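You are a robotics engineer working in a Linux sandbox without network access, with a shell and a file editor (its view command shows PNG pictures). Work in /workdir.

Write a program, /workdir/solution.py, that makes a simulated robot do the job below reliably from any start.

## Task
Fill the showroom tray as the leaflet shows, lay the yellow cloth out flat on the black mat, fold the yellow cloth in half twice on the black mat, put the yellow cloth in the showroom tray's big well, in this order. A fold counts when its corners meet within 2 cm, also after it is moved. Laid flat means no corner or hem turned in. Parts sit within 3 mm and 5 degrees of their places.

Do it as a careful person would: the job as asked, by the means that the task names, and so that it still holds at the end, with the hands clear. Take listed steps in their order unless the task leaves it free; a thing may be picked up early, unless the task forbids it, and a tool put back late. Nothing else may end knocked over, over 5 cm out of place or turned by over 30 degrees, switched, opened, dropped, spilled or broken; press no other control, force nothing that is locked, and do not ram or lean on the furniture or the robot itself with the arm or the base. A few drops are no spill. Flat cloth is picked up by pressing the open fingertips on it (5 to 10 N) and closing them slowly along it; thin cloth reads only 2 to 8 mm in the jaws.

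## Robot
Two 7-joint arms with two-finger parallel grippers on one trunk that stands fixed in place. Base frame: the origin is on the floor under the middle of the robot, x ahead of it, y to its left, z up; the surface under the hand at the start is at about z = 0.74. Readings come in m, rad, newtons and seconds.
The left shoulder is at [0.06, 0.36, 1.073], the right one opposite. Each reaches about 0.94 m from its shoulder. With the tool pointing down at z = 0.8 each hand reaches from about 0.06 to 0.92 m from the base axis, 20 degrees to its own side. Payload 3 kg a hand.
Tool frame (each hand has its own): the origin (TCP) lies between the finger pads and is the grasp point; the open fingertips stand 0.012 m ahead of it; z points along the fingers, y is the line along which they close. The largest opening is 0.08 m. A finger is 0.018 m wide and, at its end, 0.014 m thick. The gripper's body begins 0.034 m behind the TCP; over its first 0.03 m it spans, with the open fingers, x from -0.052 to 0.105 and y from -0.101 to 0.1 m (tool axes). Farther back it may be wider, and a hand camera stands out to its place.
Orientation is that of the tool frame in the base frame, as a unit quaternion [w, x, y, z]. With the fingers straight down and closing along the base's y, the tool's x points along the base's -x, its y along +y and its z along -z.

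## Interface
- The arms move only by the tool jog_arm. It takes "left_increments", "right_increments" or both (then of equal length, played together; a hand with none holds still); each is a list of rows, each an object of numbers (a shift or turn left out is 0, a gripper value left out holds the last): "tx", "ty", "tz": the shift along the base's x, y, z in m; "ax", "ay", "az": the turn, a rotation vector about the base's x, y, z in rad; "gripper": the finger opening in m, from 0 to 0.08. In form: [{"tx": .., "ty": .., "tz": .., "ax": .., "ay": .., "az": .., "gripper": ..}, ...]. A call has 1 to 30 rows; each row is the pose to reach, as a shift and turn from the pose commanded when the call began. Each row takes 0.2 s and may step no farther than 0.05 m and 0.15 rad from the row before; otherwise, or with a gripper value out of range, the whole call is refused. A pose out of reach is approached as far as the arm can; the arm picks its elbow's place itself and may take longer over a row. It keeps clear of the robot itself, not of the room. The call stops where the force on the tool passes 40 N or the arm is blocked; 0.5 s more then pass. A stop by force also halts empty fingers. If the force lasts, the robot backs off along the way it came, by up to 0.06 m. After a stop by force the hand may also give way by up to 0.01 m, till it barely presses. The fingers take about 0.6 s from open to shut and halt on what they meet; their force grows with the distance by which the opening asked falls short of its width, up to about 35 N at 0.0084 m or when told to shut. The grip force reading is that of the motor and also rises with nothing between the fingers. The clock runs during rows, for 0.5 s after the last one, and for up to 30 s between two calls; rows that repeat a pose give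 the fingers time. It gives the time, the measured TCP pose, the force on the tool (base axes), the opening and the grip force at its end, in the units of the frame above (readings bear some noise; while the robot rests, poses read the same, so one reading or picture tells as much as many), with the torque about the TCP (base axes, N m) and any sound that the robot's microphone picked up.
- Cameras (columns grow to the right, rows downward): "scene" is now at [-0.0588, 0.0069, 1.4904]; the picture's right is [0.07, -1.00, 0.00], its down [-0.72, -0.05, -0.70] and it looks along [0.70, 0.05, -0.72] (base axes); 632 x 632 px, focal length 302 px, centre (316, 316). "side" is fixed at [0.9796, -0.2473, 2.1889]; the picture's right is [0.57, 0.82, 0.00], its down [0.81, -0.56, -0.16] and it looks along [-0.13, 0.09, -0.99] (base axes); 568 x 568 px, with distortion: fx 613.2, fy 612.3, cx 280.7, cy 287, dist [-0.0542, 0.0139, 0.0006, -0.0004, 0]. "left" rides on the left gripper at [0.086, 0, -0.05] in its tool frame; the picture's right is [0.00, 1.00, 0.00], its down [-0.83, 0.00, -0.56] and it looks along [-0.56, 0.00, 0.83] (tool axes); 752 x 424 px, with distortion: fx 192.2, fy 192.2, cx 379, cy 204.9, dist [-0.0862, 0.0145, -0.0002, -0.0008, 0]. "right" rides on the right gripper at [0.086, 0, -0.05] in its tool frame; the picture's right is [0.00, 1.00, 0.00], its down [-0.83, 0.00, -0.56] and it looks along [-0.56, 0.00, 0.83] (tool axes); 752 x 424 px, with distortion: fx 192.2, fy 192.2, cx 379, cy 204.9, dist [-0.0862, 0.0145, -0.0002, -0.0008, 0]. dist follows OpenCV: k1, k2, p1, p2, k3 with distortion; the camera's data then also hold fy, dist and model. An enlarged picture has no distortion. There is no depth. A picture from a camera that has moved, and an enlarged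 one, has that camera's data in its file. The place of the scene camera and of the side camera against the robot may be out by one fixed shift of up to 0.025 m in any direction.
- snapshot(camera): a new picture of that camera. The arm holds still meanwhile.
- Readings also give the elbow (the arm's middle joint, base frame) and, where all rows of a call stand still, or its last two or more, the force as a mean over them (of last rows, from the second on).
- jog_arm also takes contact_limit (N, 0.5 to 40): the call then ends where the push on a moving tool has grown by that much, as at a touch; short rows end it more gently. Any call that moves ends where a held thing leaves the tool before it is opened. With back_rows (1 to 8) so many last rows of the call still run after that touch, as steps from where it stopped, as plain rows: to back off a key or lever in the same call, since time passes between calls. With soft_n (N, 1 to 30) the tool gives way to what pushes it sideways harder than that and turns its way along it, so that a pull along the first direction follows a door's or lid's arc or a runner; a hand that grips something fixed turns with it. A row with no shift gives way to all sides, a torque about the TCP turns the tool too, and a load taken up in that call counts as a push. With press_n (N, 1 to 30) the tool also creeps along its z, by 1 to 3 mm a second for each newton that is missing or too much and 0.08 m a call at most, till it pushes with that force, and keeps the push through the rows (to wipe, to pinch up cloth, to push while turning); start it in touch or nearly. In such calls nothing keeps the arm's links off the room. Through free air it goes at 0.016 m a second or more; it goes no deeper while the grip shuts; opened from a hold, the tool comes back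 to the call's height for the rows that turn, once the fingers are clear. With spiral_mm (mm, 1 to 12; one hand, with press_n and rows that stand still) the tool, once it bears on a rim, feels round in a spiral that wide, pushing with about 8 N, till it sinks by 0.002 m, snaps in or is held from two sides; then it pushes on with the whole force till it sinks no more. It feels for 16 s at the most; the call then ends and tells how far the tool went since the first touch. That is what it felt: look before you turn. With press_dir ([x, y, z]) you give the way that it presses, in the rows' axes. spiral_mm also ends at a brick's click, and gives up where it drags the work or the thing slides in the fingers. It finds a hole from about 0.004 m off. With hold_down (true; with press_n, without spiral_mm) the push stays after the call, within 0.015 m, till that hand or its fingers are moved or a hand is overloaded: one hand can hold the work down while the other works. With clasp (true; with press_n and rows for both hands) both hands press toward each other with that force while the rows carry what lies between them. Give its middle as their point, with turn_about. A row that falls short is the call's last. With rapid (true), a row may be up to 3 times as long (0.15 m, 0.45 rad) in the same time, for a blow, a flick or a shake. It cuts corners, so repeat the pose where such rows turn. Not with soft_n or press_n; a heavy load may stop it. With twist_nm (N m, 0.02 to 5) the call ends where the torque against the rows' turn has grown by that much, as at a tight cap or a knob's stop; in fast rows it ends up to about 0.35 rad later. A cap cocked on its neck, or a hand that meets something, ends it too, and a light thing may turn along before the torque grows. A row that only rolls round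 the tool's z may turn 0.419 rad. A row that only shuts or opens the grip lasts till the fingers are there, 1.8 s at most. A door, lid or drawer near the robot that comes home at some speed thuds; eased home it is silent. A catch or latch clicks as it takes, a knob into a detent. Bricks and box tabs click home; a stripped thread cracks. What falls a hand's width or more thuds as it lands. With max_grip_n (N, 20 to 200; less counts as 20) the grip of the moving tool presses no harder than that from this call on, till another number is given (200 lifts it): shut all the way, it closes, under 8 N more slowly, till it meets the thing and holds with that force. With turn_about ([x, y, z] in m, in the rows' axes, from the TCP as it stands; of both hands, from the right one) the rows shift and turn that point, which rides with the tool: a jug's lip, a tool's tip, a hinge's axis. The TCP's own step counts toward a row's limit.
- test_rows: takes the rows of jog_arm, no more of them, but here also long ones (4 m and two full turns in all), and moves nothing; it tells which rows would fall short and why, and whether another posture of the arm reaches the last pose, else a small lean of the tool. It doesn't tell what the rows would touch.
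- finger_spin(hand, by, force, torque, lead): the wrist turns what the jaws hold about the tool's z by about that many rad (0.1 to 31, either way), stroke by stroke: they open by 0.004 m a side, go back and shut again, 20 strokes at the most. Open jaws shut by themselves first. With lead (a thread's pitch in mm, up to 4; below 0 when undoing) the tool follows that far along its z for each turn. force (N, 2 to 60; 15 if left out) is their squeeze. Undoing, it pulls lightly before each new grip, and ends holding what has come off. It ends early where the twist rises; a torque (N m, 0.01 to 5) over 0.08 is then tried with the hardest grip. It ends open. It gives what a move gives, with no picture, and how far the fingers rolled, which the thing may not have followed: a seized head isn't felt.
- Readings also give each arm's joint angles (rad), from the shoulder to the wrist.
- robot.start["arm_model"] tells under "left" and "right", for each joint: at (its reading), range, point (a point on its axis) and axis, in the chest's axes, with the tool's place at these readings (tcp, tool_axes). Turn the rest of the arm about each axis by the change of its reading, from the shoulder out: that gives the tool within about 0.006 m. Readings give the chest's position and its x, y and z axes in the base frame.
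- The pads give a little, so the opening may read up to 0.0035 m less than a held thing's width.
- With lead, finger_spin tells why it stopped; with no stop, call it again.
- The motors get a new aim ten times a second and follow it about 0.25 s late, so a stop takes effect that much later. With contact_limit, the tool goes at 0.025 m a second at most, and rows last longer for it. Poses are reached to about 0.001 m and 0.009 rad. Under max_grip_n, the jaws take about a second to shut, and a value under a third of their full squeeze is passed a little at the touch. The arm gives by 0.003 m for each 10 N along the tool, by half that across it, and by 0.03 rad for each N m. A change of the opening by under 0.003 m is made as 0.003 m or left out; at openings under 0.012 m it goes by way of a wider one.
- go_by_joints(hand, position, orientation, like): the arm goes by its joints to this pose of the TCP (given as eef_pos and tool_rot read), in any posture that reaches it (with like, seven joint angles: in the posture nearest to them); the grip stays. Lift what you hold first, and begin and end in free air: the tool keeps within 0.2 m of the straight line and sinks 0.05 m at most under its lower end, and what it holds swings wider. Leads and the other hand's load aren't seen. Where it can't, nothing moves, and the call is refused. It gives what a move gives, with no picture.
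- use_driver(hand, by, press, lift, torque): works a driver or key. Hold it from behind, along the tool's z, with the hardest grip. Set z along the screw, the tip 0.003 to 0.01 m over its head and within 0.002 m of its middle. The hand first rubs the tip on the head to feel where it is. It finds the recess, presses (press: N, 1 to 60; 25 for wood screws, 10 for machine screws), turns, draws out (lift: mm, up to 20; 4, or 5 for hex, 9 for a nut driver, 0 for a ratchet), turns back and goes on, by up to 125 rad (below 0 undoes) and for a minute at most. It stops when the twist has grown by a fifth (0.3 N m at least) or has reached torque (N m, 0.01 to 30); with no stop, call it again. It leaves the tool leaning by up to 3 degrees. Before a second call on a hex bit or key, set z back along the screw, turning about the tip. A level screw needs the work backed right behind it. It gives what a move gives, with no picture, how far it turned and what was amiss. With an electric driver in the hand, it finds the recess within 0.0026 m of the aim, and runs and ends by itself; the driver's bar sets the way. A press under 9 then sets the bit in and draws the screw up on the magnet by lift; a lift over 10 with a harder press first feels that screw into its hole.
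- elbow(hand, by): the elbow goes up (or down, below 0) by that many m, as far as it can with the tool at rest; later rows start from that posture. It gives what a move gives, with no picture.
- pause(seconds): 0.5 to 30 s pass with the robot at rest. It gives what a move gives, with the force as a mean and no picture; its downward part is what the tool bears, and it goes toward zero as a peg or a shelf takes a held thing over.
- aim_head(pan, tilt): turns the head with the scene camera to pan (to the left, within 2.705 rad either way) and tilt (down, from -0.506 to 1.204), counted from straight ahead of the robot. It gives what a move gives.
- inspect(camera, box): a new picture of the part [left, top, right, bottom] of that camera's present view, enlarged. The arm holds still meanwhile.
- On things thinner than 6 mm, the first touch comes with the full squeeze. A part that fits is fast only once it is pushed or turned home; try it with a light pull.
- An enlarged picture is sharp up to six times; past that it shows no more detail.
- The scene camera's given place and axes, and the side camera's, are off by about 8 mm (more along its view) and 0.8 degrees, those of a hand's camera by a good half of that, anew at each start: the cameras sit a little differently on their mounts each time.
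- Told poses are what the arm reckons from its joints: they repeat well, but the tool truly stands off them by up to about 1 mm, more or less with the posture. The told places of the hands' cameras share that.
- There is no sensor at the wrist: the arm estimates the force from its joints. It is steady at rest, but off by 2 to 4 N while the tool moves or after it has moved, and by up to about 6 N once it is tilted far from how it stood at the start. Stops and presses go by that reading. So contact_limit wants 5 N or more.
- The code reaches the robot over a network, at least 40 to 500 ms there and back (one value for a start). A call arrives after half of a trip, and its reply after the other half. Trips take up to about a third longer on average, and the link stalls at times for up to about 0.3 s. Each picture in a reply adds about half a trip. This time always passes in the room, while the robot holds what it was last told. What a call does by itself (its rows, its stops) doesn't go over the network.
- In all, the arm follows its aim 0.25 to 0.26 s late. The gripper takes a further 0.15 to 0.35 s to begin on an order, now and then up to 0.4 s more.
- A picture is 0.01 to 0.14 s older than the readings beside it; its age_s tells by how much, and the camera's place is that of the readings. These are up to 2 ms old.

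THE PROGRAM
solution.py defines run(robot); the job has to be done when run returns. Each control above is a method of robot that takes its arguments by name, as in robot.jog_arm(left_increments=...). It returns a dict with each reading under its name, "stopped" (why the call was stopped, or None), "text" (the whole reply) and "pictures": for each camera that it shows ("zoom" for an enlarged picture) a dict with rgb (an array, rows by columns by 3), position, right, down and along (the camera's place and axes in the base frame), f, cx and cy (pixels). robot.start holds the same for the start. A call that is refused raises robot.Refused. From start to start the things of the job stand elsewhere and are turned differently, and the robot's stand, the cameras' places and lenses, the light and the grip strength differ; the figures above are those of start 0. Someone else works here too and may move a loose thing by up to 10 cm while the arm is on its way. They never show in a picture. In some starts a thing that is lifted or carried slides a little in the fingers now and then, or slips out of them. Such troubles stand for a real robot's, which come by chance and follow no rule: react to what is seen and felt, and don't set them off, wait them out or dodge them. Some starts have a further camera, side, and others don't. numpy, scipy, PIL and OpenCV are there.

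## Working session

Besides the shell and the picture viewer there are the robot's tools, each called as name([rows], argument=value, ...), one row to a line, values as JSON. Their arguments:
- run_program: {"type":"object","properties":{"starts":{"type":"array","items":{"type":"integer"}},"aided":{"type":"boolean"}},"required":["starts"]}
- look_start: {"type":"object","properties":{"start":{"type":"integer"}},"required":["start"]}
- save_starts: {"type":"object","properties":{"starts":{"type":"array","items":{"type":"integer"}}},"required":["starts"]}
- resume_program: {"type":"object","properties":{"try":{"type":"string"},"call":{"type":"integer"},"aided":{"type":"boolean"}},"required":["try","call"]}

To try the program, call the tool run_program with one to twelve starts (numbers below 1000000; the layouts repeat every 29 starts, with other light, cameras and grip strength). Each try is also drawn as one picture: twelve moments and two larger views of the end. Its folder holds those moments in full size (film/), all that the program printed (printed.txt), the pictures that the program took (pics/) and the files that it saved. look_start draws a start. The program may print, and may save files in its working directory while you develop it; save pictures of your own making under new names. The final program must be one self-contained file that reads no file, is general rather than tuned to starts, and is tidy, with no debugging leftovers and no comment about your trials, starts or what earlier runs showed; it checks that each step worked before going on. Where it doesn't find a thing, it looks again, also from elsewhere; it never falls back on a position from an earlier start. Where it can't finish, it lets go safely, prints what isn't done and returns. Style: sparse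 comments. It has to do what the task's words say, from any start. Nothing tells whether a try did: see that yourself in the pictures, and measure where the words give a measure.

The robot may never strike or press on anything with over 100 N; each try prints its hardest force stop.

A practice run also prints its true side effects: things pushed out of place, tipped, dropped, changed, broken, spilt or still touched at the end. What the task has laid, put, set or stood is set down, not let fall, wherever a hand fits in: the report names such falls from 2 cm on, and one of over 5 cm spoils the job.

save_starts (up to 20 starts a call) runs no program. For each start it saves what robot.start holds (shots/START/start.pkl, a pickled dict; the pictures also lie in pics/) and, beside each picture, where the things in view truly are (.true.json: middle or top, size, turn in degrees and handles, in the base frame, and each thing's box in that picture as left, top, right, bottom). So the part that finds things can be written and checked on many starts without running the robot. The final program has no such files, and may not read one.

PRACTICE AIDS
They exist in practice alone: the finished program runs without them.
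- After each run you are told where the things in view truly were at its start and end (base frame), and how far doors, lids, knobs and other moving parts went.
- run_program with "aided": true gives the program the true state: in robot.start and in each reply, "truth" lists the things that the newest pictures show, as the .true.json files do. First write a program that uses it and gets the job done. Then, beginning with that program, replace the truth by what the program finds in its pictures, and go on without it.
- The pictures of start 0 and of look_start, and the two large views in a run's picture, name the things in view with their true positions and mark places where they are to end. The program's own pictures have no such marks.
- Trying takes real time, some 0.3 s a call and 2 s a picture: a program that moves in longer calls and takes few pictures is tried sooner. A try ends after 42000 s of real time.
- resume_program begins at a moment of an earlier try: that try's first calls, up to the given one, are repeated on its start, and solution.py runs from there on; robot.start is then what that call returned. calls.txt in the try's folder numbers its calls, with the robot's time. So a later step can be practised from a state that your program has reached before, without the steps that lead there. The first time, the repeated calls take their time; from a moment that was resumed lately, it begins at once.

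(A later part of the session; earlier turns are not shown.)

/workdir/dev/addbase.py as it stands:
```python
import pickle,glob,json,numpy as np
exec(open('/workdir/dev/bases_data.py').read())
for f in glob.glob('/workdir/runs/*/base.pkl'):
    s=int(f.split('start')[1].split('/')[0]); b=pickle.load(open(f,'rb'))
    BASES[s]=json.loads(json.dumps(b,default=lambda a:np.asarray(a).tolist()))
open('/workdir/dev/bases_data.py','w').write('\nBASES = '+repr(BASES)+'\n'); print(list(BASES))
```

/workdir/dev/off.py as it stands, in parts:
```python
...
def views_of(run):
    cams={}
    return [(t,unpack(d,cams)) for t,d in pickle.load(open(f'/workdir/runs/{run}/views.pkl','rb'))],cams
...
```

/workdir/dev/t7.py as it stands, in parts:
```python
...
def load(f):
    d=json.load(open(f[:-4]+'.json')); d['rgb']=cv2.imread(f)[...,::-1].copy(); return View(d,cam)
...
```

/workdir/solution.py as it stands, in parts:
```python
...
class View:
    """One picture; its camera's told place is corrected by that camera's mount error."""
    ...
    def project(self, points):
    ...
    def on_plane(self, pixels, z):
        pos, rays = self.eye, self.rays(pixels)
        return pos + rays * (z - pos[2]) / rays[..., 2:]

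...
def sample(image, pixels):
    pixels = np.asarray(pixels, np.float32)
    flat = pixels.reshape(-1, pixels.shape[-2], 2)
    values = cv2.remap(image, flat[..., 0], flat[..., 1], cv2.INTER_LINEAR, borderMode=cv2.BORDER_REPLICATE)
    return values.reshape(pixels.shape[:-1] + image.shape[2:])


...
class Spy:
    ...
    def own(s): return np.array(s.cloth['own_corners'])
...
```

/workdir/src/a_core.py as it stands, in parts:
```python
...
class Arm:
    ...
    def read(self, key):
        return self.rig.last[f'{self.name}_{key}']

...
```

```bash
cd /workdir; for s in 116 122 123 132 118 119 125 131 141; do r=runs/048_start$s; echo "=== $s"; awk '/> fold_again|> stow/{p=1} /> spread|> move|> fetch|> fold_once|^front/{p=0} p' $r/log.txt | grep 'pinched\|under\|>\|stopped\|failed' | cut -c1-150; done
```

```text
=== 116
852  > fold_again
    pinched 0.0021 0.0021 | 6:7.1/-0.3 7:7.3/0.5,7.9/0.8
    under 0.77 [ 21 268  19 230 248 250]
1073  > fold_again
    pinched 0.0018 0.0018 | 6:5.8/1.9 8:5.9/0.6,8.0/0.8
    under 0.24 [ 19 264  18 229 247 246]
1362  > fold_again
1404  > fold_again
=== 122
772  > fold_again
    pinched 0.0022 0.0016 | 8:6.6/0.7 6:7.1/-0.0,4.2/0.4
    under 0.00 [234   3 223   9 232 225]
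835  > stow
    pinched 0.008 | 8:2.1/-2.0 8:7.3/-2.8
1378  > fold_again
=== 123
1410  > fold_again
1453  > fold_again
1474  > fold_again
=== 132
922  > fold_again
    pinched 0.0046 0.0019 | 6:6.3/1.2 6:6.1/0.9,6.9/-0.1
    under 0.00 [230   1 226   5 230 226]
995  > stow
    pinched 0.0043 | 6:5.6/-3.2
1381  > fold_again
    pinched 0.0022 0.0019 | 6:6.7/1.2 6:7.0/0.8,6.7/-0.2
    under 0.00 [  9 230  16 219 226 223]
1453  > stow
    pinched 0.0048 | 6:3.8/-3.3
=== 118
994  > fold_again
    pinched 0.0017 0.0017 | 6:6.5/1.0 6:5.8/0.9,6.9/0.3
    under 0.91 [264  21 225  20 244 245]
1195  > fold_again
   [1226.8] stopped in row 7 (left hand): the held thing left the tool; the commanded pose is now the measured one
    pinched 0.002 0.0017 | 6:6.0/1.2 6:5.2/0.6,6.1/0.3
    under 0.00 [232   7 216  10 226 222]
=== 119
1085  > fold_again
    pinched 0.0023 0.0016 | 6:6.2/0.8 8:6.6/0.1,4.3/0.2 8:7.4/0.1,6.8/0.1
    under 0.00 [206  15 223   9 221 208]
1161  > stow
    pinched 0.0031 | 7:2.6/-1.4 7:6.9/-3.2
=== 125
926  > fold_again
   [962.4] stopped in row 7 (left hand): the held thing left the tool; the commanded pose is now the measured one
    pinched 0.0025 0.0018 | 6:7.5/0.2 7:7.5/0.1,5.2/0.4
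    under 0.00 [220   6 229   5 226 223]
993  > stow
    pinched 0.003 | 8:2.9/-0.7 8:8.3/-2.9
=== 131
861  > fold_again
    pinched 0.002 0.0017 | 7:3.6/0.8 7:6.5/0.7 10:8.5/0.2,9.9/0.8
    under 0.00 [232   5 220   7 227 225]
922  > stow
    pinched 0.0043 | 7:2.2/-0.6 7:6.6/-2.9
=== 141
```

```bash
cd /workdir; cat dev/off.py; cat > dev/own.py <<'EOF'
import sys,pickle,numpy as np,cv2,re
sys.path.insert(0,'/workdir'); sys.path.insert(0,'/workdir/dev')
import solution as S, off
rows=[]
for spec in sys.argv[1:]:
    run,ts=spec.split(':'); V=pickle.load(open(f'/workdir/runs/{run}/views.pkl','rb')); W=off.views_of(run) if 0 else None
    row=[]
    for t in map(int,ts.split(',')):
        tag,d=min(V,key=lambda v:abs(int(v[0].split('@')[1])-t))
        c=[x for x in d['things'] if 'cloth' in x['name']][0]; own=np.array(c['own_corners'])
        print(run,tag,np.round(own*1000).astype(int).tolist(),c['top_z'])
        v=S.View.__new__(S.View); v.__dict__.update(d); v.rgb=cv2.imdecode(d['png'],1); v.camera=type('C',(),dict(mount=d['mount']))
        m=np.array(c['centre'][:2]); h=0.1 if np.ptp(own[:,1])<0.1 else 0.15; n=375
        g=np.stack(np.meshgrid(m[0]+np.linspace(h,-h,n),m[1]+np.linspace(h,-h,n),indexing='ij'),-1)
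        im=S.sample(v.rgb,v.project(np.dstack([g,np.full((n,n),.75)])))[...,::-1].copy()
        for k,q in enumerate(own):
            p=v.on_plane(v.project(q),.75); p=(int((m[1]+h-p[1])/2/h*n),int((m[0]+h-p[0])/2/h*n)); cv2.circle(im,p,4,(255,0,0),1); cv2.putText(im,str(k),p,0,.5,(0,0,255),1)
        cv2.putText(im,'%s %d'%(run[-3:],t),(2,18),0,.6,(0,0,255),2); rows.append(im)
rows+=[0*rows[0]]*(-len(rows)%4)
cv2.imwrite('/workdir/tmp/m1.png',np.vstack([np.hstack(rows[k:k+4]) for k in range(0,len(rows),4)]))
EOF
python3 dev/own.py 048_start122:791,835,881 048_start132:944,995,1050,1403,1453,1509 048_start119:1104,1161,1222 048_start125:944,993,1034 048_start131:879,922,969 048_start118:1212,1249
```

```text
import json,glob,sys,pickle,os,time
sys.path.insert(0,'/workdir')
for _f in sorted(glob.glob('/workdir/src/*.py')): exec(compile(open(_f).read(),_f,'exec'))
from dev.mont import mont
from dev.truth import things as true_things
np.set_printoptions(precision=4,suppress=True,linewidth=170)
class FakeCam:
    def __init__(s,name): s.name=name; s.mount=np.zeros(6); s.gain=np.ones(3); s.arm=None if name=='scene' else name
def unpack(d,cams):
    v=View.__new__(View); vars(v).update({k:x for k,x in d.items() if k not in('png','name','mount','gain')})
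    v.rgb=cv2.imdecode(d['png'],1); v.tints={}
    v.camera=cams.setdefault(d['name'],FakeCam(d['name'])); v.saved=(d['mount'],d['gain']); return v
def views_of(run):
    cams={}
    return [(t,unpack(d,cams)) for t,d in pickle.load(open(f'/workdir/runs/{run}/views.pkl','rb'))],cams
def draw(v,things,crop=None):
    im=v.rgb[...,::-1].copy(); S=16
    for t in things:
        for pts in [e[0] for e in t.kind.edges]+t.kind.bodies[1:]:
            h=cv2.convexHull((v.project(t.world(pts))*S).astype(np.int32)); cv2.polylines(im,[h],True,(0,255,255),1,cv2.LINE_AA,4)
    c=cv2.findContours(hand_mask(v),0,1)[0]; cv2.drawContours(im,c,-1,(255,0,255),1)
    return im
KINDS={'pack':PACK,'head':WATCH,'charger':CHARGER,'bottle':BOTTLE}
def truth_parts(ts):
    out=[]
    for t in ts:
        k=KINDS.get(t['name'].split()[-1])
        if k:
            p=np.array(t['centre']); 
            if t.get('tilt',0)==0 and abs(p[2]-0.74-k.half[2])<0.0011: p[2]=0.74+k.half[2]
            out.append(Thing(k,{CHARGER:'blue',BOTTLE:'sky'}.get(k,t['name'].split()[0]),p,math.radians(t['yaw'])))
    return out
048_start122 view_of/look@791 [[691, 299, 748], [692, 26, 743], [691, 23, 743], [691, 289, 747]] 0.756
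048_start122 view_of/look@835 [[692, 266, 748], [681, 247, 742], [693, 245, 743], [689, 261, 749]] 0.769
048_start122 view_of/look@881 [[723, -376, 768], [713, -368, 748], [700, -411, 762], [716, -379, 767]] 0.793
048_start132 view_of/look@944 [[690, 246, 743], [690, -28, 743], [691, -29, 743], [691, 237, 745]] 0.755
048_start132 view_of/look@995 [[686, 264, 746], [691, 262, 746], [684, 260, 743], [686, 261, 747]] 0.768
048_start132 view_of/look@1050 [[711, -461, 753], [713, -461, 752], [716, -455, 749], [699, -463, 753]] 0.782
048_start132 view_of/look@1403 [[687, -28, 746], [691, -29, 744], [690, 243, 743], [683, 237, 749]] 0.754
048_start132 view_of/look@1453 [[680, 232, 743], [678, 257, 743], [687, 261, 743], [674, 262, 751]] 0.762
048_start132 view_of/look@1509 [[646, -508, 749], [657, -507, 748], [670, -505, 755], [671, -489, 766]] 0.79
048_start119 view_of/look@1104 [[743, 245, 750], [741, -20, 744], [741, -31, 743], [742, 243, 743]] 0.757
048_start119 view_of/look@1161 [[746, 253, 762], [746, 247, 743], [750, 259, 744], [746, 264, 743]] 0.763
048_start119 view_of/look@1222 [[739, -483, 757], [701, -506, 757], [751, -492, 750], [756, -478, 749]] 0.788
048_start125 view_of/look@944 [[693, 343, 744], [695, 77, 744], [693, 69, 743], [693, 344, 743]] 0.756
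048_start125 view_of/look@993 [[692, 263, 746], [690, 241, 742], [692, 262, 744], [697, 264, 745]] 0.767
048_start125 view_of/look@1034 [[686, -394, 755], [656, -405, 759], [674, -410, 759], [684, -406, 754]] 0.793
048_start131 view_of/look@879 [[692, 445, 745], [692, 170, 743], [692, 166, 743], [693, 435, 746]] 0.755
048_start131 view_of/look@922 [[700, 301, 746], [695, 300, 745], [691, 289, 743], [696, 301, 749]] 0.763
048_start131 view_of/look@969 [[716, -264, 750], [713, -261, 749], [704, -279, 753], [708, -268, 752]] 0.785
048_start118 view_of/look@1212 [[739, 343, 743], [742, 69, 743], [741, 70, 748], [739, 336, 744]] 0.753
048_start118 view_of/look@1249 [[739, 267, 743], [728, 261, 744], [727, 246, 743], [739, 263, 744]] 0.767
```

View /workdir/tmp/m1.png

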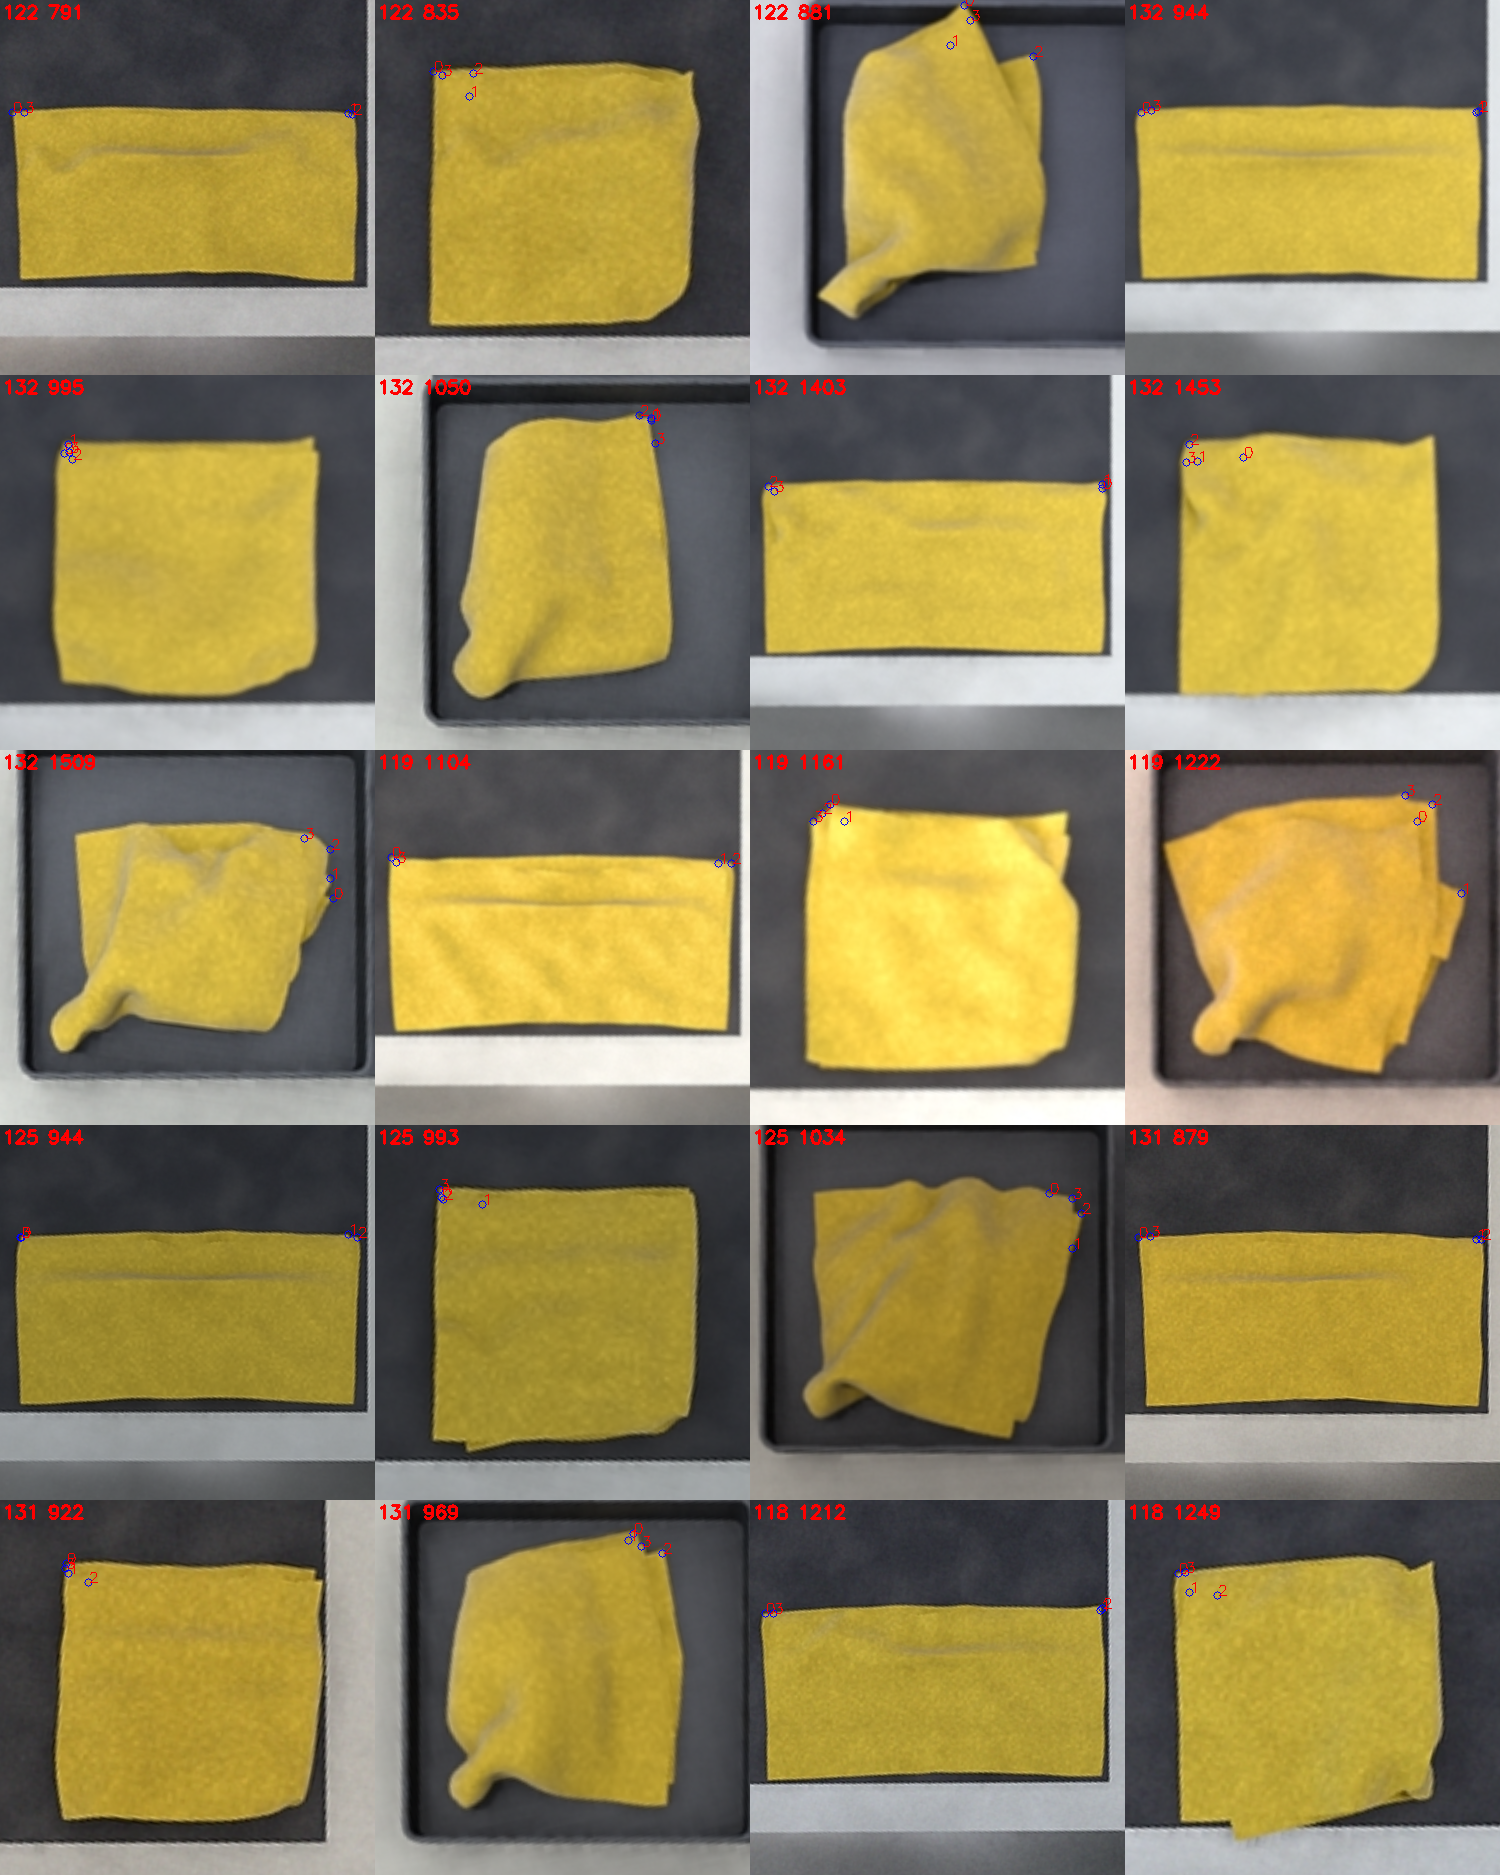

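```bash
cd /workdir; python3 dev/addbase.py; cat > dev/callat.py <<'EOF'
import sys,re
for spec in sys.argv[1:]:
    run,t=spec.split(':'); L=open(f'/workdir/runs/{run}/calls.txt').read().split('\n')
    print(run,*[l[:60] for l in L if (m:=re.search(r'(\d+\.?\d*) s',l)) and abs(float(m.group(1))-float(t))<2.5],sep='\n   ')
EOF
head -3 runs/048_start125/calls.txt; python3 dev/callat.py 048_start125:882 048_start132:870 048_start116:809 048_start118:958 048_start131:813; for s in 117 126 139; do echo == $s; grep -v 'as much as was asked' runs/048_start$s/log.txt | grep -B32 Traceback | cut -c1-190 | tail -n 33; done
```

```text
[70, 73, 65, 75, 68, 104, 102, 101, 105, 131, 125, 116, 123, 118, 119, 132, 141, 122]
1 2.5 s jog_arm
2 4.7 s jog_arm
3 5.0 s snapshot
048_start125
   449 881.8 s jog_arm
   450 882.0 s inspect
048_start132
   384 870.2 s jog_arm
   385 870.8 s inspect
048_start116
   416 809.1 s jog_arm
   417 809.4 s inspect
048_start118
   578 956.4 s jog_arm
   579 958.2 s jog_arm
   580 958.3 s inspect
048_start131
   449 811.6 s jog_arm
   450 813.2 s jog_arm
   451 813.2 s inspect
== 117
985   TRAY seen-old [0.3 0.3 0. ] yaw 0.0092 0.0091 s0.76 seen-true [ 1.3 -0.4  0.7]
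985 MOVE right purple strap pack [0.5898 0.0621] yaw -2.8 pitch 0.0 0.0 -> [ 0.6202 -0.4214  0.8007 -1.5617]
   [1005.0] stopped in row 5 (right hand): the held thing left the tool; the commanded pose is now the measured one
1005   carry failed purple strap pack 0.0139 stopped in row 5 (right hand): the held thing left the tool; the commanded pose is now the measured one
1012 MOVE right purple strap pack [ 0.5927 -0.3088] yaw -3.3 pitch 0.0 0.0 -> [ 0.6202 -0.4214  0.8007 -3.1325]
1027   hand: shift [-0.3 -0.4  0.6] err [ 0.9 -0.1 -0.1] yaw -180 tilt 1/1 s0.83 w 0.0373 TRUE slide [-1. -0. -1.]
1029   lowered purple strap pack [0.0001 0.0001 0.0359] [-0.9, 2.7, 3.5]
1031   lowered purple strap pack [-0.0002 -0.0001  0.0359] [-1.0, 0.7, 3.5]
1033   lowered purple strap pack [-0.0003 -0.0002  0.0356] [1.7, 1.6, 2.4]
1036   lowered purple strap pack [-0.     -0.0005  0.0355] [-0.2, -1.4, 4.9]
1038   lowered purple strap pack [ 0.0004 -0.0005  0.0357] [0.3, -1.3, 1.8]
1041   lowered purple strap pack [ 0.0001 -0.001   0.0356] [-0.4, 0.0, 4.1]
1043   lowered purple strap pack [0.001  0.0001 0.0354] [0.7, 0.1, 1.7]
1047   hand: shift [ 0.7  0.1 -0.6] err [-0.6 -0.1  0.7] yaw -180 tilt 0/1 s0.83 w 0.0373 TRUE slide [-0.  0. -0.]
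1052   lowered purple strap pack [0.0006 0.     0.0004] [1.1, -1.1, 2.2]
1055   down: [0.3 0.7] err [0.2 0.3 0.7] yaw -179 tilt 0/0 s0.86 true-goal [-0.2  0.  -0.7] -102.0
1058   TRAY seen-old [1.3 0.6 0. ] yaw 0.006 0.0091 s0.83 seen-true [ 2.3 -0.1  0.7]
1058 MOVE right purple strap pack [ 0.5922 -0.3087] yaw -3.3 pitch 0.0 0.0 -> [ 0.6212 -0.4207  0.8007 -3.1356]
1071   hand: shift [0.2 0.  0.6] err [-0.  -0.3  0. ] yaw -180 tilt 0/1 s0.81 w 0.0373 TRUE slide [-0.  0. -1.]
1073   lowered purple strap pack [ 0.0001 -0.0002  0.036 ] [0.5, -1.2, 1.7]
1075   lowered purple strap pack [ 0.0002 -0.0004  0.0357] [0.4, 0.9, 1.7]
1078   lowered purple strap pack [-0.0002 -0.0002  0.0356] [0.6, 0.4, 2.4]
1080   lowered purple strap pack [0.0007 0.0001 0.0356] [0.2, -0.1, 2.2]
1082   lowered purple strap pack [ 0.001  -0.0004  0.0355] [1.0, 1.2, 2.4]
1085   lowered purple strap pack [0.0005 0.0004 0.0354] [2.4, 1.7, 3.2]
1088   lowered purple strap pack [ 0.0013 -0.0004  0.0354] [-1.7, -0.7, 3.2]
1091   hand: shift [ 1.1  0.6 -0.5] err [-0.7 -0.6  0.8] yaw 180 tilt 0/0 s0.77 w 0.0373 TRUE slide [-0.  1. -0.]
1096   lowered purple strap pack [ 0.0004  0.0006 -0.0004] [-0.1, 0.3, 0.6]
1099   down: [0.6 0.5] err [ 1.  -0.   0.7] yaw -180 tilt 0/0 s0.86 true-goal [-1.2  0.6 -0.7] -101.0
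1102   TRAY seen-old [-0.1 -0.   0. ] yaw 0.0064 0.006 s0.84 seen-true [ 2.2 -0.1  0.7]
1102 MOVE right purple strap pack [ 0.592 -0.308] yaw -3.3 pitch 0.0 0.0 -> [ 0.6212 -0.4207  0.8007 -3.1356]
1106   gone green strap pack 0.8636364
Traceback (most recent call last):
== 126
409   down: [1.4 0.2] err [ 0.2  0.1 -0.1] yaw -0 tilt 0/0 s0.68 true-goal [-1.5  0.4  0.1] 30.0
409 MOVE right red watch head [0.6914 0.1037] yaw -2.6 pitch 0.0 0.0 -> [ 0.77   -0.3677  0.7651 -1.5732]
430   hand: shift [0.5 0.1 0.8] err [ 0.8  0.6 -0.3] yaw -0 tilt 0/0 s0.34 w 0.038 TRUE slide [-1. -1. -0.]
433   lowered red watch head [-0.0002 -0.0003  0.0006] [-0.1, -0.8, -0.2]
436   down: [0.6 0.7] err [-0.1  0.8  0.4] yaw 1 tilt 0/0 s0.73 true-goal [-0.  -1.3 -0.4] -90.0
436 MOVE right purple watch head [0.761  0.1037] yaw 0.7 pitch 0.35 0.35 -> [ 0.7724 -0.2437  0.7675 -3.144 ]
457   hand: shift [-0.   0.1 -0.6] err [-0.2  0.2 -0.1] yaw -1 tilt 0/1 s0.67 w 0.0319 TRUE slide [ 0. -0.  1.]
460   lowered purple watch head [-0.0004  0.0002 -0.0001] [-0.9, -3.1, 2.7]
464   down: [0.1 0.4] err [0.4 0.3 0.4] yaw -1 tilt 0/0 s0.62 true-goal [-0.3 -0.3 -0.4] -90.0
464 MOVE right purple strap pack [0.5601 0.1117] yaw -1.5 pitch 0.0 0.0 -> [ 0.618  -0.3698  0.7999 -1.5732]
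487   hand: shift [ 0.6 -0.   0.1] err [ 0.7 -0.5  0.1] yaw 180 tilt 0/0 s0.74 w 0.0215 TRUE slide [-1. -0. -0.]
493   lowered purple strap pack [ 0.0001 -0.0003  0.0008] [-1.9, 0.3, 1.4]
496   down: [0.3 0.2] err [-0.  -0.2 -0.1] yaw -0 tilt 0/0 s0.79 true-goal [-0.  -0.2  0.1] -90.0
496 MOVE right red strap pack [ 0.6372 -0.1789] yaw -2.6 pitch 0.0 0.0 -> [ 0.706  -0.37    0.7999 -1.5732]
510   hand: shift [-2.1 -0.2 -0.8] err [-0.1 -1.8 12.1] yaw 0 tilt 1/16 s0.42 w 0.0211 TRUE slide [  0.   4. -11.]
513   lowered red strap pack [ 0.0007 -0.001   0.0206] [-0.4, -0.4, 0.4]
517   lowered red strap pack [ 0.0001 -0.0011  0.0195] [-1.4, -0.5, 2.0]
519   lowered red strap pack [ 0.0006 -0.0009  0.021 ] [-1.2, -2.2, 3.4]
521   lowered red strap pack [-0.0001  0.001   0.0209] [-1.9, -0.6, 2.1]
525   lowered red strap pack [ 0.0009 -0.0007  0.0199] [-1.9, 0.5, 0.5]
528   lowered red strap pack [0.0003 0.0001 0.019 ] [-1.5, 0.0, 1.0]
530   lowered red strap pack [ 0.0002 -0.0038  0.0205] [-0.9, -0.5, 1.7]
536   hand: shift [-0.2 -0.3  1.3] err [-0.8  0.2  8.7] yaw -0 tilt 1/11 s0.40 w 0.0211 TRUE slide [  1.  -0. -10.]
539   lowered red strap pack [0.0001 0.0009 0.0134] [-0.9, -0.1, 1.4]
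542   down: [8.3 0.8] err [ 0.2  0.4 -0.1] yaw -1 tilt 0/0 s0.81 true-goal [6.7 4.  0.1] 30.0
545   TRAY seen-old [ 0.8 -0.8  0. ] yaw -0.0005 -0.0024 s0.62 seen-true [ 1.1 -0.2 -0.1]
545 MOVE right red strap pack [ 0.6442 -0.1746] yaw -2.6 pitch 0.0 0.0 -> [ 0.706  -0.37    0.7999 -1.5732]
560   hand: shift [-5.7 -0.  -0. ] err [  2.5 -23.9   9.3] yaw -1 tilt 0/60 s0.07 w 0.0207 TRUE slide [-2. 30. -9.]
   [564.2] stopped in row 8 (right hand): the held thing left the tool; the commanded pose is now the measured one
564   lowered red strap pack [ 0.0004 -0.0001 -0.0014] [-2.1, 0.0, 1.0]
567   down: [22.5  0.4] err [-12.3 -50.7   3.9] yaw -154 tilt 0/63 s0.06 true-goal [10.  73.  -3.9] 64.0
570   TRAY seen-old [ 0.7 -1.1  0. ] yaw -0.0021 -0.0024 s0.60 seen-true [ 1.  -0.5 -0.1]
Traceback (most recent call last):
== 139
307   down: [0.4 0.4] err [0.7 0.5 1. ] yaw 0 tilt 0/0 s0.66 true-goal [-0.8 -0.1 -1. ] -90.0
307 MOVE right red strap pack [0.7219 0.0286] yaw -0.8 pitch 0.0 0.0 -> [ 0.6379 -0.1797  0.8005 -1.0472]
321   hand: shift [0.3 0.1 0.3] err [ 0.6  0.4 -0.2] yaw 0 tilt 0/1 s0.77 w 0.0215 TRUE slide [-1. -1. -0.]
324   lowered red strap pack [-0.0001  0.0002 -0.    ] [0.5, -0.7, 3.6]
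327   down: [0.3 0.2] err [ 1.1 -0.4  0.5] yaw 0 tilt 0/0 s0.86 true-goal [-0.9  0.7 -0.5] 120.0
327 MOVE right red watch head [ 0.6475 -0.0242] yaw -1.5 pitch 0.0 0.0 -> [ 0.7697 -0.3679  0.7657 -3.1428]
341   hand: shift [ 0.4 -0.4  0.8] err [ 0.2 -0.3 -0.4] yaw 0 tilt 0/0 s0.58 w 0.0316 TRUE slide [-1. -0. -0.]
344   lowered red watch head [0.0005 0.0004 0.0001] [-0.4, -0.6, 1.6]
347   down: [0.6 0.9] err [ 0.2 -0.2  1. ] yaw 1 tilt 0/0 s0.73 true-goal [ 0.3 -0.1 -1. ] -90.0
347 MOVE right purple strap pack [ 0.7916 -0.101 ] yaw -4.4 pitch 0.0 0.0 -> [ 0.6378 -0.2897  0.8005 -4.1888]
362   hand: shift [ 1.1 -0.9  0.3] err [-0.6  0.9  0.4] yaw 0 tilt 0/0 s0.80 w 0.0371 TRUE slide [-1. -0. -1.]
366   lowered purple strap pack [ 0.0007 -0.0005  0.0003] [0.4, -1.7, 1.5]
368   down: [0.3 0.5] err [-0.3  1.   0.5] yaw -1 tilt 0/0 s0.84 true-goal [ 0.2 -1.3 -0.5] 30.0
368 MOVE right green watch head [ 0.7197 -0.0537] yaw 0.1 pitch 0.35 0.35 -> [ 0.7678 -0.1819  0.7681 -0.0012]
387   hand: shift [ 0.8 -0.3 -0.4] err [0.2 0.6 0.5] yaw 0 tilt 0/0 s0.64 w 0.0316 TRUE slide [ 0. -0.  0.]
390   lowered green watch head [-0.0002  0.0001 -0.0002] [-1.2, -0.4, 3.0]
393   down: [0.9 0.2] err [-0.2  1.   1. ] yaw 0 tilt 0/0 s0.80 true-goal [ 0.1 -0.1 -1. ] -90.0
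393 MOVE right red strap pack [ 0.6381 -0.1794] yaw -4.2 pitch 0.0 0.0 -> [ 0.7057 -0.3703  0.8005 -4.7136]
412   hand: shift [0.5 0.  0.4] err [-0.5  1.3 -0.3] yaw 0 tilt 0/1 s0.75 w 0.0215 TRUE slide [ 1. -1. -0.]
415   lowered red strap pack [0.0005 0.0001 0.    ] [-1.4, -0.4, 1.2]
418   down: [0.1 0. ] err [-0.3  0.8  0.5] yaw 180 tilt 0/0 s0.80 true-goal [ 0.3 -0.7 -0.5] 90.0
418 MOVE right purple strap pack [ 0.6377 -0.29  ] yaw -2.6 pitch 0.0 0.0 -> [ 0.6177 -0.3702  0.8005 -1.572 ]
430   hand: shift [ 0.7 -0.4  0.3] err [ 0.8 -0.7  0.8] yaw -0 tilt 0/1 s0.80 w 0.0215 TRUE slide [-0.  0. -1.]
433   lowered purple strap pack [-0.0002 -0.      0.0002] [1.2, -1.3, 1.8]
436   down: [1.1 0.4] err [0.6 0.5 0.5] yaw 180 tilt 0/0 s0.81 true-goal [ 0.3  0.2 -0.5] 90.0
436 MOVE right green strap pack [ 0.7903 -0.029 ] yaw -0.4 pitch 0.2 0.2 -> [ 0.5737 -0.3701  0.8005 -0.0012]
454   hand: shift [-0.1 -0.2  0.2] err [ 0.5  0.8 -0.5] yaw -180 tilt 0/0 s0.81 w 0.0371 TRUE slide [-0. -1.  0.]
458   lowered green strap pack [ 0.0002 -0.0005  0.0004] [-0.4, -2.4, 0.8]
460   down: [0.6 0.2] err [-0.6  1.4  0.5] yaw 0 tilt 0/0 s0.81 true-goal [ 0.3 -0.9 -0.5] -90.0
460 MOVE right orange strap pack [0.6182 0.0834] yaw -1.6 pitch 0.0 0.0 -> [ 0.6617 -0.3702  0.8005 -3.1428]
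   [479.4] stopped in row 8 (right hand): the held thing left the tool; the commanded pose is now the measured one
479   carry failed orange strap pack 0.0 stopped in row 8 (right hand): the held thing left the tool; the commanded pose is now the measured one
Traceback (most recent call last):
```

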